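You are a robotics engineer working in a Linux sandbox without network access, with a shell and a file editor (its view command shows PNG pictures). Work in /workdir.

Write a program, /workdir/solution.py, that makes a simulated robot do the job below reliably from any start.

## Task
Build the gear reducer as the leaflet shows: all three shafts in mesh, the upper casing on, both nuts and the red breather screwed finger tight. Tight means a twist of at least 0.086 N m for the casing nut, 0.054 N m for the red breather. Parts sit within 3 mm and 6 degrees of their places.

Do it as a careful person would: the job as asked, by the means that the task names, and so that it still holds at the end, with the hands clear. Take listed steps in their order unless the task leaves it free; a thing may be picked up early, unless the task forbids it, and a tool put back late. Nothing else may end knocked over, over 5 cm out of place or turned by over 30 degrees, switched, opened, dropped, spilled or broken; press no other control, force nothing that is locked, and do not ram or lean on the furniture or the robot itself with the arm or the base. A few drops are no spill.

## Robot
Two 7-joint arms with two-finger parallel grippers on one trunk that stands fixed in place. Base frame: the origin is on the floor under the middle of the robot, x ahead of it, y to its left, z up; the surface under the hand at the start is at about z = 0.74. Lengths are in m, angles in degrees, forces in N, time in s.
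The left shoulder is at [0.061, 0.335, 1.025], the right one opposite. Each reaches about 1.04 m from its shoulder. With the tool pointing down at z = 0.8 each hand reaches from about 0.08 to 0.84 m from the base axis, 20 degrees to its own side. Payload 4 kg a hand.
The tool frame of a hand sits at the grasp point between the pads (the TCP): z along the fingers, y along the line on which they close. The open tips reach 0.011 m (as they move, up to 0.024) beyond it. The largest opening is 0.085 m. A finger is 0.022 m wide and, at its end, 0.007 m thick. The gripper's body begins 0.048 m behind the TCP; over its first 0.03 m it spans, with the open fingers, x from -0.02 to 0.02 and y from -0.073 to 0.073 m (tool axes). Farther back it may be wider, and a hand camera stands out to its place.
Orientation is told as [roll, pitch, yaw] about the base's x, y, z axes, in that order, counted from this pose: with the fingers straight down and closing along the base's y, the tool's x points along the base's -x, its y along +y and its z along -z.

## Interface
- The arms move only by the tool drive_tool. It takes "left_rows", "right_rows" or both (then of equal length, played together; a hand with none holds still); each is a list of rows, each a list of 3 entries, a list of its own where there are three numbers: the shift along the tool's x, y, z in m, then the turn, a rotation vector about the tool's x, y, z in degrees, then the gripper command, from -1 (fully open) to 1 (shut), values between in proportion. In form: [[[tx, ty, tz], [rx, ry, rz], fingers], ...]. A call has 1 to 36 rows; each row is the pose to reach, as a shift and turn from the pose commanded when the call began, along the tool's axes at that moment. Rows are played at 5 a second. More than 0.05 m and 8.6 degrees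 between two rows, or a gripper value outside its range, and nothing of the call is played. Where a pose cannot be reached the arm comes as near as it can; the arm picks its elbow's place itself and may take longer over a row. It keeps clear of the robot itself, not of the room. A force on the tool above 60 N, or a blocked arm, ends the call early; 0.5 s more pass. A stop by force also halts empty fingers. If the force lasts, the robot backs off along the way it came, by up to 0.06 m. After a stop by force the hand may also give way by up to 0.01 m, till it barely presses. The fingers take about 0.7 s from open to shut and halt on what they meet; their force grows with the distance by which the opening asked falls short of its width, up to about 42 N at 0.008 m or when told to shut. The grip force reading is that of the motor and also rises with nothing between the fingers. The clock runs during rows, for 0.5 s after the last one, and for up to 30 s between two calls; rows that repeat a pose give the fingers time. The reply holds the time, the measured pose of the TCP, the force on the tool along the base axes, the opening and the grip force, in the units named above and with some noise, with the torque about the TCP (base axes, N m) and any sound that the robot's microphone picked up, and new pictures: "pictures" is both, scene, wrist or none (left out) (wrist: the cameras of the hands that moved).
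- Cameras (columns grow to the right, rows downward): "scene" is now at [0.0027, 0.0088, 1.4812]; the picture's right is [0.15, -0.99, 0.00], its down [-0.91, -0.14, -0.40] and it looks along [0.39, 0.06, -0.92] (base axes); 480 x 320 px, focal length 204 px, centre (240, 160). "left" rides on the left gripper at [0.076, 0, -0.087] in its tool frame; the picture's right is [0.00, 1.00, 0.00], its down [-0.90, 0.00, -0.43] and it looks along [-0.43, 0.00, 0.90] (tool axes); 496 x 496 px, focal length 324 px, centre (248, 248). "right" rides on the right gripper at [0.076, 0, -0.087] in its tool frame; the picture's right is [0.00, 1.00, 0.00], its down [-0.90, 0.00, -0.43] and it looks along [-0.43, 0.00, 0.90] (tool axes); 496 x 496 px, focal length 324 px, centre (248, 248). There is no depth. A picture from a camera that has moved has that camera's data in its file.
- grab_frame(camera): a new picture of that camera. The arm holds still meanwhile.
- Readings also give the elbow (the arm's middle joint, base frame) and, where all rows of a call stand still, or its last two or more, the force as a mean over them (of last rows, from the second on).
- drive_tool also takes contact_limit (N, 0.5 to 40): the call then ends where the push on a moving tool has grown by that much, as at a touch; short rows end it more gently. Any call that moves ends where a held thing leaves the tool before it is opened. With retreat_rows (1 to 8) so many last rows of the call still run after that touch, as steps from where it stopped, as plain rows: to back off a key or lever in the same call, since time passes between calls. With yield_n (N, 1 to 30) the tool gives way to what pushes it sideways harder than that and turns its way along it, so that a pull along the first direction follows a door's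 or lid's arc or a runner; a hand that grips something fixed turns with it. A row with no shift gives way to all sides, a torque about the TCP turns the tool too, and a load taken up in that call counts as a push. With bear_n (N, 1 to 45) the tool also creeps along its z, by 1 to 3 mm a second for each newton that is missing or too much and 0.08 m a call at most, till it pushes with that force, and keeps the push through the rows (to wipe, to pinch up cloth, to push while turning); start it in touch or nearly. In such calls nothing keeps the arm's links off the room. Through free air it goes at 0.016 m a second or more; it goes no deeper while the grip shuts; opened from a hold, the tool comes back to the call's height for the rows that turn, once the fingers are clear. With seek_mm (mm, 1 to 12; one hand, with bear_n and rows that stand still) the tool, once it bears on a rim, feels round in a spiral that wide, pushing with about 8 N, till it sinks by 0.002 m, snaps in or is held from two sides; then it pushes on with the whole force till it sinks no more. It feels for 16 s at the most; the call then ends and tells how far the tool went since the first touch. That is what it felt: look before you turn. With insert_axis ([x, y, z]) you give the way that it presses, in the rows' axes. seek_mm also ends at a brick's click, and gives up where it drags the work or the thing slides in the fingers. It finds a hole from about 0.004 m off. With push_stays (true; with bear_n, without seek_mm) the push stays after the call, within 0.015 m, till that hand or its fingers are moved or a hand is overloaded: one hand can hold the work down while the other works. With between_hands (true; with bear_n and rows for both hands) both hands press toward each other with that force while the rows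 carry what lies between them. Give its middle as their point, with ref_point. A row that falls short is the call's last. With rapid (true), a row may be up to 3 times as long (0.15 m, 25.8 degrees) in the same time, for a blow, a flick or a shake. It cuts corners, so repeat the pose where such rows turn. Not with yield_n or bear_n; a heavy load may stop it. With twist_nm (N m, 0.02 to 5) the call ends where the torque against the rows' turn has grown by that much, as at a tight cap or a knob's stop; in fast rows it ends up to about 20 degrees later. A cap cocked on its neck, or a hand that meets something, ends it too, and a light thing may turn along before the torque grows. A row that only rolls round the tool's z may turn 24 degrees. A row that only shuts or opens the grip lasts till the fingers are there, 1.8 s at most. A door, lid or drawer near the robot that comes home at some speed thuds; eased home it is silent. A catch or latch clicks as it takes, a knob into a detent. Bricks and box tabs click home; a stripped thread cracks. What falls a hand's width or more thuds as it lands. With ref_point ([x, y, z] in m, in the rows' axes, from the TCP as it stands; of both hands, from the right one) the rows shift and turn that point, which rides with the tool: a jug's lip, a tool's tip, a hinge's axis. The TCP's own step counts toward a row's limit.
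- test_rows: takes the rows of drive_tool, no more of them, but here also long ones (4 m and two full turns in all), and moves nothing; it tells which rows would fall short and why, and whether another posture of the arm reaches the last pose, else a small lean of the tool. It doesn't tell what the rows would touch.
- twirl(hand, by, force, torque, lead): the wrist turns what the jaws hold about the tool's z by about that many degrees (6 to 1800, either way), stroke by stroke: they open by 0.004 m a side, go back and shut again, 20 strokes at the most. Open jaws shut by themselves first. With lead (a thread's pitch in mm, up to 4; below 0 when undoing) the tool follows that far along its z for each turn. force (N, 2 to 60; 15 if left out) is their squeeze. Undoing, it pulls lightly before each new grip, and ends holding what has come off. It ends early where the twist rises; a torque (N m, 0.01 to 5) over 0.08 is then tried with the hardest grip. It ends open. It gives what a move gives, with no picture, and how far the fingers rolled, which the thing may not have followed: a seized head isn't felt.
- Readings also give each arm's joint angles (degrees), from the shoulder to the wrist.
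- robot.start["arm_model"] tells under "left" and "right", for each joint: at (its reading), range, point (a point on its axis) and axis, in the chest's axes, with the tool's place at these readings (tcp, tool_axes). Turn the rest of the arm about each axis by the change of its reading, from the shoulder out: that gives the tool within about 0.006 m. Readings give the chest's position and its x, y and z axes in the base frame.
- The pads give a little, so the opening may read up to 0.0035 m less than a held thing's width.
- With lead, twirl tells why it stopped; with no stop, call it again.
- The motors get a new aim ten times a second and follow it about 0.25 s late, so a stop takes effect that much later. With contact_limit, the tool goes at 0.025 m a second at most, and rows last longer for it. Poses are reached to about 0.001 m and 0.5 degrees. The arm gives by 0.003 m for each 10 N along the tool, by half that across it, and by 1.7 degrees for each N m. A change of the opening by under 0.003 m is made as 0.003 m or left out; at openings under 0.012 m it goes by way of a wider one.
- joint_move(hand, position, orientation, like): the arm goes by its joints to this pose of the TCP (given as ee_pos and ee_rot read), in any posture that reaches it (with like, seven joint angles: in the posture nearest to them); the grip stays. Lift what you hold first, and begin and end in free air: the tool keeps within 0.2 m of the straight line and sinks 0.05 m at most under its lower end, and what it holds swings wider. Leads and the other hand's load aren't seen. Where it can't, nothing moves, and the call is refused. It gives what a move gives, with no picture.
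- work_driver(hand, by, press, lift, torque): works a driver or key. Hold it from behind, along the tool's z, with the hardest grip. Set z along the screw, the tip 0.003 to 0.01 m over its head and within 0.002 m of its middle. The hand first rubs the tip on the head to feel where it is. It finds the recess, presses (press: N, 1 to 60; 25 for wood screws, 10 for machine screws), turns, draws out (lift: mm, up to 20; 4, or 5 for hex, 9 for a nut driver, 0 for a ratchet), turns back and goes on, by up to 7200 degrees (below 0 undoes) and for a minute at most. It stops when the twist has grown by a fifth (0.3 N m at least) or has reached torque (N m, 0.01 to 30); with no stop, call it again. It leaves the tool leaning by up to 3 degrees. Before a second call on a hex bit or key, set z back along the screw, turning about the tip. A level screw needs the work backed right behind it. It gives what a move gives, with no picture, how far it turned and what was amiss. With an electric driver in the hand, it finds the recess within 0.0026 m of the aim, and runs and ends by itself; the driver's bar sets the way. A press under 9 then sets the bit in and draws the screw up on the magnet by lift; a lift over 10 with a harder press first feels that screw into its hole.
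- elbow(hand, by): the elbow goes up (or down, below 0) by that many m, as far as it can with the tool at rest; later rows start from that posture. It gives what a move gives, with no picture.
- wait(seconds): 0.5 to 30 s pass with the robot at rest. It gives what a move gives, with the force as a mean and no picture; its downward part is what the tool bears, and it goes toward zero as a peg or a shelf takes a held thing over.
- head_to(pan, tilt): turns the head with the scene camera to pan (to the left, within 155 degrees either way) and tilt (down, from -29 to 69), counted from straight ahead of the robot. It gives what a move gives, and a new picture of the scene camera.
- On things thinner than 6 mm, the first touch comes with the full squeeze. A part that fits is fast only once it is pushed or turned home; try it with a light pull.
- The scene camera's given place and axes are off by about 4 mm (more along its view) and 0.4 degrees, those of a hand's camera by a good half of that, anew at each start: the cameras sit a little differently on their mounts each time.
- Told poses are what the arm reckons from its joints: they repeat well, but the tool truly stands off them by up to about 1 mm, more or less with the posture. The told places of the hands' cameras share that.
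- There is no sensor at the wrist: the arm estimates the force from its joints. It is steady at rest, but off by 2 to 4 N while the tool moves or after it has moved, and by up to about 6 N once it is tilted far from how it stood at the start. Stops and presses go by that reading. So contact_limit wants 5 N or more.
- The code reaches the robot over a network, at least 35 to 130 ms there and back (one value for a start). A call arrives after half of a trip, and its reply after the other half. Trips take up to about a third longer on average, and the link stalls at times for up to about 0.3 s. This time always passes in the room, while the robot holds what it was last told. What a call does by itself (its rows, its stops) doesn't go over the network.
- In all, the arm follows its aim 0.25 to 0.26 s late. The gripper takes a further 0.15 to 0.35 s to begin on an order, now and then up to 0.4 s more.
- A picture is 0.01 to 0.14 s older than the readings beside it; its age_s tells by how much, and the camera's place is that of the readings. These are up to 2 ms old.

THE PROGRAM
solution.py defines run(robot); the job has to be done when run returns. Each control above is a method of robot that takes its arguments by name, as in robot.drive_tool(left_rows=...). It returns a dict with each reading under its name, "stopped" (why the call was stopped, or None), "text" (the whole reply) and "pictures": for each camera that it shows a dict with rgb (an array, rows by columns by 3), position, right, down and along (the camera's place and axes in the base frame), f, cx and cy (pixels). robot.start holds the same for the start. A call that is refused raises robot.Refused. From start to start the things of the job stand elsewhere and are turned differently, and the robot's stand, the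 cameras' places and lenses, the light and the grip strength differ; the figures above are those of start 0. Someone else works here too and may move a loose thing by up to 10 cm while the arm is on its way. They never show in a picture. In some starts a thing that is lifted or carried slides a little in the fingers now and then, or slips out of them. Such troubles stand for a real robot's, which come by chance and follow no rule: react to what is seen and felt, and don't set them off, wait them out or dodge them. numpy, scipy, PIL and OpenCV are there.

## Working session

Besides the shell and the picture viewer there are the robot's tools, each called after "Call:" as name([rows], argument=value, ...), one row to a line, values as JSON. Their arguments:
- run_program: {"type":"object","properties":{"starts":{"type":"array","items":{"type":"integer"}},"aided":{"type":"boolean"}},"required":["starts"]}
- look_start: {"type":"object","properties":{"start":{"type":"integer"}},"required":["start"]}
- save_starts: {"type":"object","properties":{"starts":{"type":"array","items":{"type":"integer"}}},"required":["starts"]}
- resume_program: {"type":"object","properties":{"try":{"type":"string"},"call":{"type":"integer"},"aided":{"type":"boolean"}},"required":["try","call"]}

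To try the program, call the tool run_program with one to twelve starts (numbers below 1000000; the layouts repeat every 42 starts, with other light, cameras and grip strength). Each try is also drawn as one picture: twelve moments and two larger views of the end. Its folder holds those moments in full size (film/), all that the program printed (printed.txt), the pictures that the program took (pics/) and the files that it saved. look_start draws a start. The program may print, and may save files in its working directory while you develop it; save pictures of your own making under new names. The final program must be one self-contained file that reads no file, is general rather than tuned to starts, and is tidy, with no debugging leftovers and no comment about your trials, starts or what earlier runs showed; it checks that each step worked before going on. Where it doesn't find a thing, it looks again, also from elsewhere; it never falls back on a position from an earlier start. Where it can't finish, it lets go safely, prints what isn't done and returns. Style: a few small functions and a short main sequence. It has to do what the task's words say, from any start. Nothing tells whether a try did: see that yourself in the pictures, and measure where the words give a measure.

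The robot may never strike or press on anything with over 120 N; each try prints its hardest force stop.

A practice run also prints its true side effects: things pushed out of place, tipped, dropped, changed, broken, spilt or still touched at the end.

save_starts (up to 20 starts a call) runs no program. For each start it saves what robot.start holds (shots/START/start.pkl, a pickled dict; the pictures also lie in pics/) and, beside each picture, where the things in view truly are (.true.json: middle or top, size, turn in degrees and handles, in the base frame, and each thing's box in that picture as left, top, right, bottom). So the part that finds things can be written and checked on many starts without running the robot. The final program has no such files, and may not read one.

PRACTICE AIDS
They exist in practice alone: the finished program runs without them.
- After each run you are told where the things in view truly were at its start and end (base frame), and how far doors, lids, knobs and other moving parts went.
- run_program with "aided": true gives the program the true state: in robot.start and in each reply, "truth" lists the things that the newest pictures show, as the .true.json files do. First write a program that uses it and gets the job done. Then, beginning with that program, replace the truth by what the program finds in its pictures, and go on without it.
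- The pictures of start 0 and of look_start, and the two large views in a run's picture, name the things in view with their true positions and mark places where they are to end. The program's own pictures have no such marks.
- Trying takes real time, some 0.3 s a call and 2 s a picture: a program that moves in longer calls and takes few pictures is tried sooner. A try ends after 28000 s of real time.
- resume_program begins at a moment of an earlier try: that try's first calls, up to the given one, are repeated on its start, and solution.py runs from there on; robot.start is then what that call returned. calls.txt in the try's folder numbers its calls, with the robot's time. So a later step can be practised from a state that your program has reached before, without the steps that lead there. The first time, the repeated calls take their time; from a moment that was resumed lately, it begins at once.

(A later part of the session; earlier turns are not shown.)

```bash
cd /workdir && ls && wc -l src/*.py && cat src/g_plan.py
```

```text
dev
pics
runs
shots
solution.py
src
start0
   94 src/a_geom.py
   93 src/b_shape.py
  106 src/c_parts.py
  175 src/d_sight.py
  257 src/e_find.py
  165 src/f_arm.py
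  205 src/g_plan.py
  557 src/h_steps.py
 1652 total

# ---------------------------------------------------------------- grips and ways

HOVER = 0.045
PLAY = 0.011
MARGIN = 0.012
ACROSS = 0.27
LEANS = (0, 15, -15, 30, -30, 45, -45)


@dataclass
class Grip:
    """The tool's pose, the part's width there, and how much less sure this grip is than others."""
    T: np.ndarray
    width: float
    doubt: float = 0.0


@dataclass
class Load:
    """A part in a hand: its pose in the tool's axes, and the grip by which it was taken up."""
    part: Part
    held: np.ndarray
    grip: Grip


def pinches(point, across, width, depth, leans, doubt=0.0):
    """Grips that close along `across` with the tips `depth` beyond the point, leaning about that line."""
    axes = [rot(across * lean * DEG) @ frame(s * across, -Z) for lean in leans for s in BOTH]
    return [Grip(pose(point + R[:, 2] * (depth - tip_reach(width)), R), width, doubt) for R in axes]


def side_grips(T, z, *pinch):
    """Grips across a round or six-sided thing at that height along its axis; by its flats where it stands upright."""
    flats = [T[:3, :3] @ rot(Z * turn * DEG) @ X for turn in (0, 60, 120)]
    lines = flats if abs(T[2, 2]) > 0.95 else [np.cross(Z, T[:3, 2])]
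    return [grip for line in lines for grip in pinches(place(T, Z * z), unit(line * (1, 1, 0)), *pinch)]


def end_grips(T, z, *pinch):
    """Grips along the axis of a thing that lies on its side, with their middle at that height along it."""
    return pinches(place(T, Z * z), T[:3, 2], *pinch) if abs(T[2, 2]) < 0.85 else []


def spun(goal, held, spins):
    """Tool poses that bring a held part to the goal, turned about its own axis by these angles (degrees)."""
    return [goal @ pose(R=rot(Z * spin * DEG)) @ inv(held) for spin in spins]


def most_upright(goal, held):
    """As spun, for the one turn that leaves the tool the most upright."""
    down, fingers = goal[:3, :3].T @ -Z, held[:3, :3].T @ Z
    return spun(goal, held, [(np.arctan2(down[1], down[0]) - np.arctan2(fingers[1], fingers[0])) / DEG])


def lean_of(T):
    return np.arccos(np.clip(-T[2, 2], -1, 1))


def hand_at(T, width):
    return hand_shape(round(width / MM), True), T


def raised(T, height):
    return shifted(T, Z * max(height - T[2, 3], 0))


def has_room(T, width, things, margin=1.5 * MM):
    """Whether the hand, opened for a thing of that width, can go in to this pose and out again."""
    return all(clearance(hand_at(backed(T, by), width + PLAY), things, BENCH + 0.5 * MM - margin) > margin
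               for by in (0, HOVER / 2, HOVER))


def possible_grips(job, part, grips):
    """The surest grips that there is room for, of these and of others a little askew to them."""
    def askew(grip, turn, side):
        T = turned(grip.T, Z * turn * DEG, part.T[:3, 3])
        doubt = grip.doubt + (abs(turn) / 30 + abs(side) / 10 + 0.8 if turn or side else 0)
        return Grip(shifted(T, T[:3, 0] * side * MM), grip.width, doubt)

    turns = (0, 15, -15, 30, -30) if part.shape.radius < 0.04 else (0,)
    grips = [askew(*choice) for choice in itertools.product(grips, turns, (0, 4, -4, 7, -7))]
    grips.sort(key=lambda grip: lean_of(grip.T) + grip.doubt)
    things = job.obstacles(part)
    free = (grip for grip in grips if has_room(grip.T, grip.width, things + [(part.shape, part.T)]))
    return [Grip(grip.T, grip.width, grip.doubt + 1.5 * (not has_room(grip.T, grip.width, things, 4 * MM)))
            for grip in itertools.islice(free, 70)]


def plans(job, part, T, grips, goals):
    """Each (arm, grip, tool pose at the goal) that takes a part from T to goals(pose in the hand), easiest first."""
    obstacles, takes = job.obstacles(part), {}
    repeats = {id(grip): sum(np.dot(gap(grip.T, U), (1, 0.03)) < 0.006 for U in job.tried) for grip in grips}
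    pairs = [(grip, target) for grip in grips if lean_of(grip.T) < 62 * DEG and repeats[id(grip)] < 2
             for target in goals(inv(grip.T) @ T) if lean_of(target) < 62 * DEG]

    def effort(arm, grip, target, room):
        return (lean_of(grip.T) + lean_of(target) + 2 * max(20 * DEG - room, 0) - 0.05 * room + grip.doubt
                + 0.2 * gap(grip.T, target)[0] - 0.3 * arm.sign * T[1, 3] + 0.5 * repeats[id(grip)])

    poses = [V for grip, target in pairs for U in (grip.T, target) for V in (U, raised(backed(U, HOVER), 0.9))]
    options = [(arm, *pair, room) for arm in job.arms if pairs
               for pair, room in zip(pairs, arm.solve(poses)[1].reshape(-1, 4).min(1))
               if room > 2 * DEG and min(arm.sign * T[1, 3], arm.sign * pair[1][1, 3]) > -ACROSS]
    for arm, grip, target, _ in sorted(options, key=lambda option: effort(*option)):
        if id(grip) not in takes:
            takes[id(grip)] = has_room(grip.T, grip.width, obstacles + [(part.shape, T)])
        if takes[id(grip)] and has_room(target, grip.width, obstacles):
            yield arm, grip, target


def best_plan(job, part, grips, goals):
    """The easiest plan for the part where it lies that the robot says it can follow, or None."""
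    for arm, grip, target in itertools.islice(plans(job, part, part.T, grips, goals), 20):
        take_turn(job, arm)
        onward = grip.T, raised(grip.T, 0.85), raised(target, 0.85), target
        if arm.reaches(way_over(job, arm, backed(grip.T, HOVER)) + onward):
            return arm, grip, target
    return None


def free_heights(job, arm, poses, floor):
    """For each tool pose the least height at which the hand and its load keep clear of things and of the floor."""
    obstacles = job.obstacles(arm.load and arm.load.part)
    bodies = [hand_at(np.eye(4), max(arm.opening, arm.width))]
    bodies += [(arm.load.part.shape, arm.load.held)] if arm.load else []

    def least(T):
        lowest = min(place(T @ U, shape.points)[:, 2].min() for shape, U in bodies)
        for rise in np.arange(floor + MARGIN + MM - lowest, 1.1 - T[2, 3], 0.01):
            if all(clearance((shape, shifted(T, Z * rise) @ U), obstacles) > MARGIN for shape, U in bodies):
                return T[2, 3] + rise
        return np.inf

    return np.array([least(T) for T in poses])


def way_over(job, arm, target):
    """The poses that take the empty hand up, over and down to the target."""
    floor = BENCH + 0.065 * (norm((target - arm.T)[:2, 3]) > 0.04)
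    height = free_heights(job, arm, [arm.T, *arm.path(arm.T, target, 0.02, 12 * DEG)], floor).max()
    if height == np.inf:
        raise Failed(f"the {arm.side} hand has no free way")
    return raised(arm.T, height), raised(target, height), target


def carry(job, arm, target):
    """Takes the load to the target low over the bench, round tall things rather than over them."""
    beside = [shifted(target, rot(Z * turn * DEG) @ X * 0.12) for turn in range(0, 360, 45)]
    lines, ways = [arm.path(arm.T, target, 0.02)], []
    if norm((target - arm.T)[:2, 3]) > 0.04:
        lines += [arm.path(arm.T, via, 0.02) + arm.path(via, target, 0.02) for via in beside]
    for line in [[arm.T, *line] for line in lines]:
        heights = maximum_filter1d(free_heights(job, arm, line, BENCH), 3)
        if heights.max() < np.inf:
            way = [pose((*T[:2, 3], z), T[:3, :3]) for T, z in zip(line, heights)]
            cost = sum(0.02 + over_bench(arm.load.part.shape, T @ arm.load.held) for T in way)
            ways.append((-cost - 100 * np.sum(arm.solve(way)[1] < 0), [*way[:-1], raised(target, heights[-1]), target]))
    if not ways:
        raise Failed(f"there is no free way for the {arm.load.part.name}")
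    ways = [way for _, way in ranked(ways)]
    arm.go(*next(filter(arm.reaches, ways), ways[0]), step=0.021, turn=8.1 * DEG)


def park(job, arm):
    """Takes the hand out of the way, to its own side."""
    home = pose((0.35, 0.62 * arm.sign, 0.98), downward(arm.sign * 90 * DEG))
    if gap(arm.T, home)[0] > 0.02:
        try:
            arm.go(*way_over(job, arm, home))
        except Failed:
            if arm.joints[3] < 15 * DEG:
                arm.go(shifted(arm.T, unit(arm.pivots[0] - arm.T[:3, 3]) * 0.1 + Z * 0.05))
            if arm.T[2, 3] < 0.93:
                raise
    usual = arm.solve([home])[0][0]
    if gap(arm.T, home)[0] > 0.02 or abs(arm.joints - usual).max() > 60 * DEG:
        arm.read(job.robot.joint_move(hand=arm.side, position=home[:3, 3].tolist(),
                                      orientation=[0, 0, 90 * arm.sign], like=(usual / DEG).tolist()))


def take_turn(job, arm):
    """Parks the other arm, and this one too if its shoulder has twisted far from the usual posture."""
    for other in job.arms:
        if other is not arm or abs(arm.joints[2]) > 80 * DEG:
            park(job, other)


def look(job, arm, point, distance, yaw, pitch):
    """A view of a point with the hand at this yaw and pitch (degrees) or as near as it gets, in a list; or none."""
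    across = np.cross(unit((point - arm.pivots[0]) * (1, 1, 0)), Z)
    changes = itertools.product((0, 8, -8, 16, -16, 24, 32, 40), (0, 45, -45, 90, -90, 135, -135), (0, 0.02, 0.08))
    stands = [arm.facing(point, rot(across * lean * DEG) @ downward((yaw + turn) * DEG) @ rot(Y * pitch * DEG),
                         distance + more)
              for lean, turn, more in sorted(changes, key=lambda change: np.abs(change) @ (1, 0.33, 250))]
    stands = (stand for stand, room in zip(stands, arm.solve(stands)[1])
              if room > 10 * DEG and clearance(hand_at(stand, OPEN), job.obstacles(), BENCH + 0.06) > 0.02)
    for stand in itertools.islice(stands, 12):
        take_turn(job, arm)
        arm.opening = OPEN
        way = way_over(job, arm, stand)
        if arm.reaches(way):
            arm.go(*way)
            return [arm.picture()]
    return []
```

```bash
cd /workdir && cat src/h_steps.py | head -420
```

```text
# ---------------------------------------------------------------- knowing the bench

TRIES = 7
FINE = (7, 5, 4, 3, 2, 1.5, 1, 1)


class Job:
    """The robot and what is known of the bench."""

    def __init__(self, robot):
        self.robot, self.arms = robot, [Arm(robot, side) for side in ("left", "right")]
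        self.leaflet, self.lower = Part("leaflet", LEAFLET), Part("lower casing", LOWER)
        self.rest, self.block = Part("shaft rest", REST), Part("plug block", BLOCK)
        self.upper = Part("upper casing", UPPER, rests=[(0, 0, roll) for roll in (0, 105, -105, 165, -165)])
        self.output = Part("output shaft", OUTPUT, 15 * DEG, ((65, 0), (90, 0), (100, 3), (149, 0), (180, 0)))
        self.counter = Part("countershaft", COUNTER, 30 * DEG, ((90, 0), (57, 0), (149, 0), (180, 0), (0, 0)))
        self.pinion = Part("pinion shaft", PINION, 30 * DEG, ((78, 0), (90, 0), (90, 25)))
        self.breather = Part("red breather", BREATHER, 60 * DEG, ((86, 0), (47, 0), (180, 0), (0, 4.5)))
        self.nuts = [Part("casing nut", NUT, 60 * DEG, ((0, 0), (90, 0))) for _ in STUDS]
        self.loose = [self.upper, self.rest, self.block, self.output, self.pinion, self.counter, self.breather, *self.nuts]
        self.spots, self.tried, self.surveys = [], [], 0

    def obstacles(self, but=None):
        parts = [self.leaflet, self.lower, *self.loose]
        return [(part.shape, part.T) for part in parts if part is not but and part.T is not None]


def survey(job):
    """Each hand's views of its half of the bench, from other places each time."""
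    shift, yaw, distance = ((0, 90, 0.34), (0.04, 45, 0.3), (-0.04, 135, 0.32))[job.surveys % 3]
    job.surveys += 1
    spots = [(x, y) for k, y in enumerate((0.08, 0.29, 0.5)) for x in (0.32, 0.5, 0.68)[::(-1) ** k]]
    return {arm: [view for x, y in spots for view in
                  look(job, arm, np.array([x + shift, (y - shift) * arm.sign, BENCH]), distance, yaw * arm.sign, 25)]
            for arm in job.arms}


def calibrate(job, views):
    """Finds how the cameras truly sit on the hands, by looking at the lower casing from several sides."""
    middle = job.lower.T[:3, 3] - Z * 0.012
    groups = {arm: views[arm] + [view for yaw in (0, 90, 180) for pitch in (15, -15)
                                 for view in look(job, arm, middle, 0.22, yaw * arm.sign, pitch)]
              for arm in job.arms[::-1]}
    fits = [fit_mounts(list(groups.values()), turned(job.lower.T, Z * turn)) for turn in (0, np.pi)]
    score, T, mounts = max(fits, key=lambda fit: fit[0])
    if score < SEEN:
        raise Failed("the lower casing was not made out")
    job.lower.T = T
    for arm, mount in zip(groups, mounts):
        for holder in (arm, *views[arm]):
            holder.mount = mount


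def take_stock(job, views):
    """Keeps the loose things that are still seen where they were, and searches for the others."""
    for part in job.loose:
        if part.T is not None and not part.fitted:
            score, T = best_of(part, [(1, part.T)], views, job.obstacles(part))
            note('still', part.name, round(float(score), 2))
            part.T = T if score > 1.2 * LIKE else None
    for part in job.loose:
        if part.T is None:
            part.T = find(part, views, job.obstacles(), job.lower.T if part.handled else None)
    job.spots = bare_spots(views)


def look_around(job):
    """Surveys the bench, a second time if something is missing."""
    views = []
    for _ in range(2):
        views += sum(survey(job).values(), [])
        take_stock(job, views)
        if all(part.T is not None for part in job.loose):
            break


def get_bearings(job, lower):
    """Finds the leaflet's stand and the lower casing, calibrates the hands' cameras and finds the loose things."""
    for arm in job.arms:
        park(job, arm)
    for pan, tilt in ((0, 50), (10, 40), (-10, 60)):
        picture = job.robot.head_to(pan=pan, tilt=tilt)["pictures"]["scene"]
        scene = View(picture, camera_pose(picture))
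        job.leaflet.T = find_leaflet(scene)
        if job.leaflet.T is not None:
            break
    views = survey(job)
    both = sum(views.values(), [])
    lower.T = find(lower, both, job.obstacles(lower))
    if lower.T is None:
        raise Failed("the lower casing was not found")
    calibrate(job, views)
    if job.leaflet.T is not None:
        job.leaflet.T = refine(LEAFLET, job.leaflet.T, both, (20, 20, 0.1, 0.05, 0.05, 5), (12, 10, 8, 6, 4, 3, 2))[0]
    take_stock(job, both)
    if any(part.T is None for part in job.loose):
        look_around(job)
    lower.fitted = True


def at_rest(part):
    """The part's pose in the nearest of the ways in which it can lie, and the slack that keeps it so."""
    x, y, z = part.T[:3, 2]
    tilt = min((rest[0] * DEG for rest in part.rests), key=lambda tilt: abs(tilt - np.arctan2(np.hypot(x, y), z)))
    T = pose(part.T[:3, 3], rot(Z * np.arctan2(y, x)) @ rot(Y * tilt)) if np.sin(tilt) > 0.1 else levelled(part.T)
    if over_bench(part.shape, T) < 4 * MM:
        return shifted(T, -Z * over_bench(part.shape, T)), (20, 20, 0.05, 0.05, 0.05, 30)
    return T, LEVEL


def settle(job, part, views):
    """Takes the part's pose from close views, each of which has to show it. A small part is likely to lie at rest."""
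    def fit(weight, T, slack):
        T, scores = lock_on(part, T, views, slack, sigmas=FINE, others=job.obstacles(part))
        return weight * scores.mean(), T, scores

    if part.shape is NUT and part.T[2, 2] < 0:
        part.T = part.T @ pose(R=rot(X * np.pi))
    fits = [fit(1.3, *at_rest(part))] if part.shape.radius < 0.04 else []
    if not fits or abs(part.T[2, 2]) < 0.97:
        fits.append(fit(1, part.T, FREE))
    _, T, scores = ranked(fits)[0]
    if scores.min() < 0.8 * SEEN or scores.mean() < SEEN:
        part.misses.append(part.T)
        raise Failed(f"the {part.name} is not where it was")
    part.T = shifted(T, -Z * min(over_bench(part.shape, T), 0))


def reconsider(job, part, views):
    """Lets close views decide between the pose that the part is thought to have and others near it."""
    known = job.obstacles(part)
    others = [(1, T) for _, T in guesses(part, views, known) if gap(T, part.T)[0] < 0.1]
    T = best_of(part, [(1.1, part.T), *others], views, known)[1]
    part.T = part.T if T is None else T


def inspect(job, part, arm=None, doubtful=False):
    """Two close looks at a part; gives the views."""
    if part.T is None:
        raise Failed(f"the {part.name} was not found")
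    for arm in sorted(job.arms, key=lambda other: (other is not arm, -other.sign * part.T[1, 3])):
        views = [view for pitch in (35, 5) for view in look(job, arm, part.T[:3, 3], 0.2, 90 * arm.sign, pitch)]
        if views:
            if doubtful:
                reconsider(job, part, views)
            settle(job, part, views)
            return views
    part.misses.append(part.T)
    raise Failed(f"the {part.name} is out of reach")


def true_up(job, base, views):
    """Corrects the pose of a thing that stands level by a little, to where these views show it."""
    T, scores = refine(base.shape, base.T, views, (2, 2, 1.5, 0.01, 0.01, 1), (4, 3, 2, 1.5, 1, 1), job.obstacles(base))
    if scores.max() < SEEN:
        raise Failed(f"the {base.name} is not where it was")
    base.T = T


# ---------------------------------------------------------------- taking and placing

def reach_for(job, arm, part, grip):
    """Brings the open fingers round the part, with a last look on the way; gives the grip as it then is."""
    job.tried.append(grip.T)
    part.handled = True
    arm.go(*way_over(job, arm, backed(grip.T, HOVER)))
    arm.raise_elbow()
    view = arm.picture()
    sight = frame(view.T[:3, 0], part.T[:3, 3] - view.eye)
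    T, scores = refine(part.shape, part.T, [view], (2, 2, 0.2, 0.3, 0.3, 2), (5, 3, 2, 1.5, 1), job.obstacles(part), sight)
    if scores[0] < 0.8 * SEEN:
        raise Failed(f"the {part.name} is not where it was")
    grip, part.T = Grip(T @ inv(part.T) @ grip.T, grip.width), T
    arm.fingers(grip.width + PLAY)
    arm.go(backed(grip.T, 0.02))
    if arm.feel(grip.T) > 2.5 * MM:
        raise Failed(f"the fingers met something on the way to the {part.name}")
    return grip


def pick(job, arm, part, grip):
    """Takes the part and lifts it a little."""
    grip = reach_for(job, arm, part, grip)
    arm.fingers(0)
    if abs(arm.width - grip.width + MM) > 4 * MM:
        raise Failed(f"the fingers missed the {part.name}")
    arm.load = Load(part, inv(arm.T) @ part.T, grip)
    arm.go(shifted(arm.T, Z * 0.014), step=0.007)
    check_load(arm, arm.picture())


def check_load(arm, view):
    """Sees where the part now sits in the hand; its depth, tilt and turn are taken anew only if it has moved."""
    shape, expected, along = arm.load.part.shape, arm.T @ arm.load.held, arm.T[:3, 2]

    def fit(slack, slid=0, turn=0):
        start = nudged(expected, np.r_[along * slid * MM, along * turn * DEG])
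        T, scores = refine(shape, start, [view], slack, FINE, axes=arm.T[:3, :3])
        return scores[0] - abs(slid) / 160 - abs(turn) / 400, T

    score, T = fit((1, 0.3, 0.1, 0.5, 0.5, 1))
    if score < SEEN or gap(T, expected)[0] > 1.5 * MM or gap(T, expected)[1] > 2 * DEG:
        moves = (0, 0), (8, 0), (-8, 0), (0, 20), (0, -20)
        score, T = ranked(fit((5, 0.5, 5, 1, 15, 2), *move) for move in moves)[0]
    if score < SEEN:
        raise Failed(f"the {arm.load.part.name} has shifted in the fingers")
    arm.load.held = inv(arm.T) @ T


def release(arm):
    """Opens the fingers a little and draws them back."""
    if arm.load:
        arm.load.part.T, arm.load = arm.T @ arm.load.held, None
    arm.fingers(min(arm.width + PLAY, OPEN))
    arm.go(backed(arm.T, HOVER), step=0.015)


def set_down(job, arm, target):
    carry(job, arm, shifted(target, Z * 0.015))
    arm.feel(shifted(target, -Z * 4 * MM), 7, 2 * MM)
    release(arm)


def roomy_spots(job, part):
    """Some bare spots with room for the part, from other things and from the bench's edge; the handiest first."""
    edges = np.vstack([place(T, shape.points[::5])[:, :2] for shape, T in job.obstacles(part)])
    inland = np.minimum(job.spots - job.spots.min(0), job.spots.max(0) - job.spots)[:, :2].min(1)
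    room = np.minimum([norm(edges - spot[:2], axis=1).min() for spot in job.spots], inland) - part.shape.radius
    cost = [abs(spot[0] - 0.47) + 0.3 * norm(spot - part.T[:3, 3]) + 0.2 * abs(spot[1]) - 2 * min(wide, 0.08)
            for spot, wide in zip(job.spots, room)]
    return [job.spots[k] for k in np.argsort(cost) if room[k] > 0.015][:40:4]


def laid(shape, T, spot):
    """T lowered onto the bench at the spot, in twelve turns."""
    low = pose((*spot[:2], T[2, 3] - over_bench(shape, T)), T[:3, :3])
    return [turned(low, Z * yaw * DEG) for yaw in range(0, 360, 30)]


def better_places(job, part, will_do):
    """Ways to lay the part down: at rest where it will do; else just in the open, tipped towards its rest."""
    spots, rest, level = roomy_spots(job, part), lying(part.shape, *part.rests[0]), part.rests[0][0] == 0
    for spot in spots:
        ends = list(filter(will_do, laid(part.shape, rest, spot)))
        yield lambda held: [end for T in ends for end in (spun(T, held, [0]) if level else most_upright(T, held))]
    up = swing(part.T[:3, 2], Z)
    for tip in [up - unit(up) * tilt for tilt in np.radians([30, 45, 120]) if level and tilt < norm(up)] + [0 * up]:
        ends = [T for spot in spots[:2] for T in laid(part.shape, turned(part.T, tip), spot)]
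        yield lambda held: [T @ inv(held) for T in ends]


def relay(job, part, any_grips, grips, goals):
    """Lays the part down where, and turned so that, one of the grips can take it to its goal."""
    def will_do(T):
        return all(any(plans(job, part, U, grips(U), goals)) for U in (turned(T, Z * off) for off in (0, 0.15, -0.15)))

    takes = possible_grips(job, part, any_grips(part.T))
    for places in better_places(job, part, will_do) if takes else ():
        plan = best_plan(job, part, takes, places)
        if plan:
            arm, grip, target = plan
            end = target @ inv(grip.T) @ part.T
            pick(job, arm, part, grip)
            return set_down(job, arm, end @ inv(arm.load.held))
    raise Failed(f"no way was found to take the {part.name}")


def fetch(job, part, grips, goals, any_grips):
    """Picks the part up for one of its goals, after laying it better if need be; gives the arm and its target."""
    for _ in range(4):
        inspect(job, part, doubtful=part.handled)
        plan = best_plan(job, part, grips(part.T), goals)
        if plan:
            pick(job, plan[0], part, plan[1])
            return plan[0], plan[2]
        relay(job, part, any_grips, grips, goals)
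    raise Failed(f"the {part.name} could not be laid so that it can be taken")


def aim(job, arm, base):
    """From above the goal: sees where the part sits in the hand, and where its base stands."""
    view = arm.picture()
    check_load(arm, view)
    arm.load.part.T = arm.T @ arm.load.held
    true_up(job, base, [view])


def lower_onto(job, arm, base, target, target_of, clear, slack):
    """Lowers the load to target_of(pose in the hand, attempt), aiming anew whenever it stops short.

    A load that keeps stopping just short has slid down in the fingers, and is home all the same.
    """
    carry(job, arm, shifted(target, Z * (clear + 0.012)))
    for attempt in range(4):
        aim(job, arm, base)
        target = target_of(arm.load.held, attempt)
        arm.go(shifted(target, Z * clear), step=0.004)
        arm.feel(shifted(target, -Z * 2 * MM), 10, 2.5 * MM)
        note('short', (arm.T[2, 3] - target[2, 3]) / MM)
        if arm.T[2, 3] - target[2, 3] < min(slack + attempt * 1.5 * MM, 6 * MM):
            return
        arm.go(shifted(target, Z * (clear + 0.012)), step=0.006)
    raise Failed(f"the {arm.load.part.name} would not go down into its place")


def sits_at(part, goal, distance=2 * MM, angle=3 * DEG):
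    """Whether the part was last seen at the goal; a round one may be turned about its axis."""
    if part.T is None:
        return False
    apart, turn = gap(part.T, goal)
    return apart < distance and (norm(swing(part.T[:3, 2], goal[:3, 2])) if part.period else turn) < angle


# ---------------------------------------------------------------- shafts and upper casing

def bearing_grips(T):
    return end_grips(T, 0, 0.056, -5.5 * MM, LEANS)


def seat_of(job, shaft):
    x, facing = {job.output: (SEATS[0], 90), job.counter: (SEATS[1], -90), job.pinion: (SEATS[2], -90)}[shaft]
    return job.lower.T @ pose((x * MM, 0, 0), rot(X * facing * DEG))


def seat_shaft(job, part):
    gear_width, clear = (0.034, 0.023) if part is job.pinion else (0.064, 0.034)

    def any_grips(T):
        return bearing_grips(T) + [grip for depth, doubt in ((13, 0.2), (6, 0.8))
                                   for grip in side_grips(T, 9 * MM, gear_width, depth * MM, LEANS, doubt)]

    def goals(held):
        return most_upright(seat_of(job, part), held)

    def target_of(held, attempt):
        return goals(held)[0] @ held @ pose(R=rot(Z * (0, 7, -7, 3)[attempt] * DEG)) @ inv(held)

    arm = None
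    if not sits_at(part, seat_of(job, part)):
        arm, target = fetch(job, part, bearing_grips, goals, any_grips)
        lower_onto(job, arm, job.lower, target, target_of, clear, 2 * MM)
        release(arm)
    views = inspect(job, part, arm)
    true_up(job, job.lower, views)
    for shaft in [shaft for shaft in (job.output, job.counter, job.pinion) if shaft.fitted or shaft is part]:
        shaft.fitted = False
        settle(job, shaft, views)
        note('seated', _p(inv(seat_of(job, shaft)) @ shaft.T))
        if not sits_at(shaft, seat_of(job, shaft)):
            raise Failed(f"the {shaft.name} is not in its seat")
        shaft.fitted = True


def hood_grips(T):
    return [grip for lean in (0, 10, -10, 20, -20)
            for grip in pinches(place(T, Z * 0.02), T[:3, 1], 0.048, -0.011 * np.sin(abs(lean) * DEG), [lean])]


def wall_grips(T):
    """Grips for an upper casing that may lie on its side or its back."""
    walls = [pinches(place(T, (x * MM, side * 0.033, 0.009)), T[:3, 2], 0.0185, 7 * MM, [0], 0.3)
             for x in (14.5, -30.5) for side in BOTH]
    return sum(walls, hood_grips(T) + pinches(place(T, Z * 0.009), T[:3, 1], 0.066, 5 * MM, LEANS, 0.3))


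def close_casing(job, part):
    def target_of(held, attempt):
        return job.lower.T @ pose((0, (0, 0, 0.7, -0.7)[attempt] * MM, 0)) @ inv(held)

    arm = None
    if not sits_at(part, job.lower.T):
        arm, target = fetch(job, part, hood_grips, lambda held: spun(job.lower.T, held, [0]), wall_grips)
        lower_onto(job, arm, job.lower, target, target_of, 0.036, 2 * MM)
        release(arm)
    true_up(job, job.lower, inspect(job, part, arm))
    note('seated', _p(inv(job.lower.T) @ part.T))
    if not sits_at(part, job.lower.T):
        raise Failed("the upper casing is not down on the lower one")
    part.T, part.fitted = levelled(pose((*part.T[:2, 3], job.lower.T[2, 3]), part.T[:3, :3])), True


# ---------------------------------------------------------------- nuts and breather

LEAD = 1.5 * MM


def nut_grips(T):
    return side_grips(T, 0, 0.017, 2.5 * MM, [0]) if abs(T[2, 2]) > 0.95 else []


def any_nut_grips(T):
    return [grip for depth, doubt in ((2.5 * MM, 0), (-1.5 * MM, 0.8)) for grip in
            side_grips(T, 0, 0.017, depth, LEANS, doubt) + end_grips(T, 0, 0.01, depth, LEANS, doubt)]


def head_grips(T):
    return side_grips(T, 0, 0.02, -2.5 * MM, [0]) if T[2, 2] > 0.95 else []


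def cap_grips(T, leans=(45, -45, 37, -37, 53, -53)):
    return side_grips(shifted(T, -Z * 0.5 * MM), 10.5 * MM, 0.02, 0, leans if T[2, 2] < 0.5 else LEANS)


def any_breather_grips(T):
    return cap_grips(T, LEANS) + end_grips(T, 6 * MM, 0.026, 3 * MM, LEANS, 0.5)


def start_thread(job, arm, target, spot):
    """Sets the load on its thread, and turns it under a light push until it holds against a light pull."""
    part, target = arm.load.part, shifted(target, Z * 0.02)
    wind = arm.sign * arm.solve([target])[0][0, 6] + 75 * DEG
    carry(job, arm, turned(target, Z * wind, place(job.upper.T, spot)))
    for _ in range(4):
        aim(job, arm, job.upper)
        centre = place(job.upper.T, spot)
        upright = pose(arm.T[:3, 3], downward(lean_and_yaw(arm.T[:3, :3])[1]))
        target = shifted(upright, centre - (upright @ arm.load.held)[:3, 3])
        arm.go(shifted(target, Z * 4 * MM), step=0.004)
        arm.feel(shifted(target, -Z * 4 * MM), 7, 1.5 * MM)
```

```bash
cd /workdir && sed -n 420,560p src/h_steps.py; cat src/f_arm.py
```

```text
        arm.feel(shifted(target, -Z * 4 * MM), 7, 1.5 * MM)
        note('touch', (arm.T[2, 3] - target[2, 3]) / MM)
        arm.drive([turned(arm.aim, -Z * turn * DEG, centre) for turn in range(0, 151, 10)], bear_n=5)
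        down = arm.T
        note('turned', (arm.T[2, 3] - target[2, 3]) / MM)
        left = arm.feel(shifted(down, Z * 6 * MM), 6, MM)
        note('pull', left / MM)
        if left > 2.5 * MM:
            arm.drive([down] * 2)
            part.T, arm.load = levelled(pose(centre - Z * LEAD, (arm.T @ arm.load.held)[:3, :3])), None
            return
        arm.go(shifted(arm.T, Z * 0.014), shifted(target, Z * 0.02))
    raise Failed(f"the thread of the {part.name} would not catch")


def tighten(job, arm, part, grip, seat, torque):
    """Turns the part until it has twice taken the torque, and keeps the fingers level with it as it sinks."""
    axis, above, stops = arm.T[:2, 3], grip.T[2, 3] - part.T[2, 3], 0
    for _ in range(9):
        arm.fingers(grip.width + PLAY)
        arm.go(pose((*axis, part.T[2, 3] + above), downward(lean_and_yaw(arm.T[:3, :3])[1])), step=2 * MM)
        arm.read(job.robot.twirl(hand=arm.side, by=180 if stops else 540, lead=LEAD / MM, torque=torque, force=20))
        part.T = raised(shifted(part.T, -Z * LEAD * arm.reply["fingers rolled"] / 360), seat[2, 3])
        stops += "torque" in (arm.reply["stopped"] or "")
        if stops == 2:
            return
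    raise Failed(f"the {part.name} does not get tight")


def screw_on(job, part, grips, any_grips, place_mm, travel_mm, torque):
    """Screws the part down to its place on the upper casing, from travel_mm above that."""
    seat = job.upper.T @ pose(np.array(place_mm) * MM)
    start = shifted(seat, Z * travel_mm * MM)
    if part.T is not None and norm((part.T - seat)[:2, 3]) < 3 * MM and sits_at(part, seat, 0.012, 10 * DEG):
        inspect(job, part)
        plan = best_plan(job, part, grips(part.T), lambda held: spun(part.T, held, [0]))
        if not plan:
            raise Failed(f"the {part.name} is out of reach")
        arm = plan[0]
        reach_for(job, arm, part, plan[1])
    else:
        arm, target = fetch(job, part, grips, lambda held: spun(start, held, range(0, 360, 30)), any_grips)
        start_thread(job, arm, target, (np.array(place_mm) + Z * travel_mm) * MM)
    tighten(job, arm, part, grips(part.T)[0], seat, torque)
    release(arm)
    true_up(job, job.upper, inspect(job, part, arm))
    seat = job.upper.T @ pose(np.array(place_mm) * MM)
    note('seated', _p(inv(seat) @ part.T))
    if not sits_at(part, seat, 2.5 * MM, 6 * DEG):
        raise Failed(f"the {part.name} is not down on its seat")
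    part.fitted = True


def screw_nut(job, part):
    x = STUDS[job.nuts.index(part)]
    screw_on(job, part, nut_grips, any_nut_grips, (x, 0, BOSS + 5), 9, 0.22)


def stand_breather(job):
    """Stands the breather in the plug block, so that it can be taken from above."""
    part = job.breather
    inspect(job, job.block)

    def target_of(held, attempt):
        return levelled(pose(job.block.T[:3, 3], (arm.T @ held)[:3, :3])) @ inv(held)

    arm, target = fetch(job, part, cap_grips, lambda held: spun(job.block.T, held, range(0, 360, 15)), any_breather_grips)
    lower_onto(job, arm, job.block, target, target_of, 0.011, 5.5 * MM)
    release(arm)
    part.T = levelled(pose(job.block.T[:3, 3], part.T[:3, :3]))


def screw_breather(job, part):
    holes = [job.upper.T @ pose((VENT_X * MM, 0, VENT_Z * MM)), *[job.block.T] * (job.block.T is not None)]
    if not any(sits_at(part, hole, 0.009, 12 * DEG) for hole in holes):
        stand_breather(job)
    screw_on(job, part, head_grips, head_grips, (VENT_X, 0, VENT_Z), 7, 0.18)


# ---------------------------------------------------------------- the sequence

def put_down(job, arm):
    """Lays down a load that may have slid: under the hand if the bench is bare there, else where it was taken."""
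    load, held = arm.load, arm.load.held

    def lowered():
        return shifted(arm.T, -Z * (over_bench(load.part.shape, arm.T @ held) + 4 * MM))

    bodies = hand_at(lowered(), OPEN), (load.part.shape, lowered() @ held)
    if min(clearance(body, job.obstacles(load.part), 0) for body in bodies) < MARGIN:
        load.held = inv(arm.T) @ shifted(arm.T @ held, -Z * 0.015)
        with suppress(Failed):
            carry(job, arm, shifted(load.grip.T, Z * 0.03))
        load.held = held
    if arm.width > 3 * MM:
        arm.feel(lowered(), 7, 2 * MM)


def let_go(job):
    """Puts down what a hand still holds, and takes both hands out of the way."""
    for arm in sorted(job.arms, key=lambda arm: arm.T[2, 3]):
        arm.read(job.robot.wait(seconds=0.5))
        if arm.load and arm.width > 3 * MM:
            put_down(job, arm)
        if arm.load or (arm.opening < OPEN and free_heights(job, arm, [arm.T], BENCH)[0] > arm.T[2, 3]):
            with suppress(Failed):
                release(arm)
        park(job, arm)


def attempt(job, step, part, again):
    """Does a step; after a mishap it first lets go and looks at the bench anew. Says whether it worked."""
    try:
        if again:
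            let_go(job)
            if job.lower.fitted:
                look_around(job)
        step(job, part)
        return True
    except (Failed, job.robot.Refused) as why:
        print(why)
        note('MISHAP', why)
        return False


def run(robot):
    job = Job(robot)
    steps = {job.lower: get_bearings, job.output: seat_shaft, job.counter: seat_shaft, job.pinion: seat_shaft,
             job.upper: close_casing, job.nuts[0]: screw_nut, job.nuts[1]: screw_nut, job.breather: screw_breather}
    worked, tries = True, dict.fromkeys(steps, 0)
    while (todo := [part for part in steps if not part.fitted]) and tries[todo[0]] < TRIES:
        tries[todo[0]] += 1
        worked = attempt(job, steps[todo[0]], todo[0], again=not worked)
    try:
        let_go(job)
    except (Failed, robot.Refused) as why:
        print(why)
    print("Not done: " + ", ".join(part.name for part in todo) if todo else "The gear reducer is built.")

# ---------------------------------------------------------------- the arms

OPEN = 0.085
POSTURE = np.radians([0, 45, 0, 85, 0, 80, 0])


class Failed(Exception):
    """A step did not work."""


def lean_and_yaw(R):
    lean = swing(-Z, R[:, 2])
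    upright = rot(-lean) @ R @ DOWN
    return lean, np.arctan2(upright[1, 0], upright[0, 0])


def downward(yaw):
    return rot(Z * yaw) @ DOWN


def backed(T, by):
    """A tool pose drawn back along the fingers."""
    return shifted(T, -T[:3, 2] * by)


class Arm:
    """One arm: its last readings, its kinematics and its moves."""

    def __init__(self, robot, side):
        self.robot, self.side, self.sign = robot, side, 1 if side == "left" else -1
        self.read(robot.start)
        model, chest = robot.start["arm_model"][side], np.array(robot.start["chest position"])
        self.zero, self.limits = np.radians(model["at"]), np.radians(model["range"])
        self.axes, self.pivots = np.array([unit(a) for a in model["axis"]]), model["point"] + chest
        self.rest = pose(model["tcp"] + chest, self.T[:3, :3])
        self.lens = inv(self.T) @ camera_pose(robot.start["pictures"][side])
        self.mount, self.opening, self.load = np.eye(4), OPEN, None

    def read(self, reply):
        angles = Rotation.from_euler("xyz", reply[self.side + "_ee_rot"], degrees=True)
        self.T = self.aim = pose(reply[self.side + "_ee_pos"], angles.as_matrix() @ DOWN)
        self.joints, self.width = np.radians(reply[self.side + "_joint angles"]), reply[self.side + "_width"]
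        self.force, self.reply = np.array(reply[self.side + "_wrist_force"]), reply

    def forward(self, joints):
        """The tool's places, axes and Jacobians for rows of joint angles."""
        R, t = np.tile(np.eye(3), (len(joints), 1, 1)), np.zeros((len(joints), 3))
        axes, pivots = [], []
        for axis, pivot, angles in zip(self.axes, self.pivots, (joints - self.zero).T):
            axes.append(R @ axis)
            pivots.append(R @ pivot + t)
            R = R @ rot(np.outer(angles, axis))
            t = pivots[-1] - R @ pivot
        p, axes = R @ self.rest[:3, 3] + t, np.array(axes)
        J = np.concatenate([np.cross(axes, p - np.array(pivots)), 0.3 * axes], axis=2)
        return p, R @ self.rest[:3, :3], J.transpose(1, 2, 0)

    def solve(self, poses):
        """Joint angles for tool poses, and the angle left to the nearest limit (below 0: out of reach)."""
        poses = np.array(poses)
        joints = np.tile(POSTURE, (len(poses), 1))
        for k in range(40):
            p, R, J = self.forward(joints)
            error = np.hstack([poses[:, :3, 3] - p, 0.3 * rotvec(poses[:, :3, :3] @ R.transpose(0, 2, 1))])
            ease = np.array([1, 1, 1, 1, 1, 1, 0.01]) * 0.02 * 0.8 ** k + 1e-5
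            b = np.einsum("nij,ni->nj", J, error) + ease * (POSTURE - joints)
            step = np.linalg.solve(J.transpose(0, 2, 1) @ J + np.diag(ease + 3e-4), b[..., None])[..., 0]
            joints += step / np.maximum(1, abs(step).max(1, keepdims=True) / 0.4)
            joints[:, 3], joints[:, 6] = np.maximum(joints[:, 3], 0.1), wrap(joints[:, 6])
        spare = np.minimum(joints - self.limits[:, 0], self.limits[:, 1] - joints)
        spare[:, 3] = np.minimum(spare[:, 3], joints[:, 3] - 15 * DEG)
        return joints, np.minimum(spare.min(1), abs(joints[:, 5]) - 12 * DEG) - (norm(error, axis=1) > 2 * MM)

    def path(self, A, B, step=0.035, turn=8 * DEG):
        """Poses from A to B that keep off the shoulder and turn the way round that the last joint allows."""
        (lean, yaw), (lean_b, yaw_b) = lean_and_yaw(A[:3, :3]), lean_and_yaw(B[:3, :3])
        spin, line = wrap(yaw_b - yaw), np.linspace(A[:3, 3], B[:3, 3], 50)
        if abs(spin) > 10 * DEG or gap(A, B)[0] > 0.1:
            first, last = self.solve([A, B])[0][:, 6]
            wanted = self.sign * ((self.joints[6] if norm((A - self.T)[:2]) < 0.05 else first) - last)
            spin, out = wanted + wrap(spin - wanted), line[:, :2] - self.pivots[0, :2]
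            away = norm(out, axis=1)
            line[:, :2] += out * np.maximum(min(0.36, away[0], away[-1]) / away - 1, 0)[:, None]
        run = np.r_[0, np.cumsum(norm(np.diff(line, axis=0), axis=1))]
        count = int(max(run[-1] / step, (abs(spin) + norm(lean_b - lean)) / turn)) + 1
        return [pose([np.interp(k * run[-1], run, values) for values in line.T],
                     rot(lean + (lean_b - lean) * k) @ downward(yaw + spin * k))
                for k in np.arange(1, count + 1) / count]

    def route(self, targets, **speed):
        poses = [self.aim]
        for target in targets:
            poses += self.path(poses[-1], target, **speed)
        return poses

    def rows(self, poses):
        """The rows for these poses, with turns that run on beyond half a turn."""
        fingers, turn, rows = float(np.clip(1 - 2 * self.opening / OPEN, -1, 1)), np.zeros(3), []
        for T in inv(self.aim) @ poses:
            short = rotvec(T[:3, :3]) / DEG
            turn = min((short + unit(short) * more for more in (0, -360, 360)), key=lambda one: norm(one - turn))
            rows.append([T[:3, 3].tolist(), turn.tolist(), fingers])
        return {self.side + "_rows": rows}

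    def reaches(self, targets):
        """Asks the robot whether the arm would get through the targets."""
        poses = self.route(targets, step=0.12, turn=40 * DEG)
        try:
            return "every row is in reach" in self.robot.test_rows(**self.rows(poses[::-len(poses) // 36][::-1]))["text"]
        except self.robot.Refused:
            return False

    def drive(self, poses, **options):
        """Plays the poses; says whether the last was reached."""
        while poses:
            count = len(list(itertools.takewhile(lambda T: gap(self.aim, T)[1] < 160 * DEG, poses[:36])))
            self.read(self.robot.drive_tool(**self.rows(poses[:count]), **options))
            last, poses = poses[count - 1], poses[count:]
            if self.reply["stopped"] or np.any(np.array(gap(self.T, last)) > (5 * MM, 3 * DEG)):
                return False
            if "bear_n" not in options:
                self.aim = nudged(last, 0.25 * difference(self.T, last))
        return True

    def go(self, *targets, **speed):
        """Moves through the targets; where the arm falls short it raises its elbow and goes on."""
        poses = self.route(targets, **speed)
        for _ in range(3):
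            if self.drive(poses[1:] + poses[-1:]):
                return
            if self.reply["stopped"]:
                break
            nearest = np.argmin([np.dot(gap(self.T, T), (1, 0.2)) for T in poses])
            self.raise_elbow()
            poses = [self.aim, *self.path(self.aim, poses[nearest], **speed), *poses[nearest + 1:]]
        raise Failed(f"the {self.side} arm: " + (self.reply["stopped"] or "it fell short").split(";")[0])

    def raise_elbow(self):
        """Brings the arm back to the posture that solve() reckons with, if it has strayed from it."""
        if abs(self.joints[2]) > 30 * DEG:
            self.read(self.robot.elbow(hand=self.side, by=0.2))

    def feel(self, target, limit=10, step=3 * MM):
        """Moves gently to the target, or to a touch that is felt twice; gives the distance that is left."""
        left = gap(self.T, target)[0]
        for _ in range(4):
            arrived = self.drive(self.path(self.aim, target, step, 3 * DEG), contact_limit=limit)
            before, left = left, gap(self.T, target)[0]
            if arrived or left < 2.5 * MM or before - left < MM:
                break
        return left

    def fingers(self, opening):
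        self.opening = opening
        self.drive([self.aim] * 3)

    def picture(self):
        self.drive([self.aim], pictures="wrist")
        hand = hand_shape(round(self.width / MM)), self.T
        return View(self.reply["pictures"][self.side], self.T @ self.lens, self.mount, [hand])

    def facing(self, point, R, distance):
        """The tool pose with these axes from which the camera has the point in the middle of its picture."""
        return pose(point - R @ (self.lens[:3, 3] + self.lens[:3, 2] * distance), R)
```

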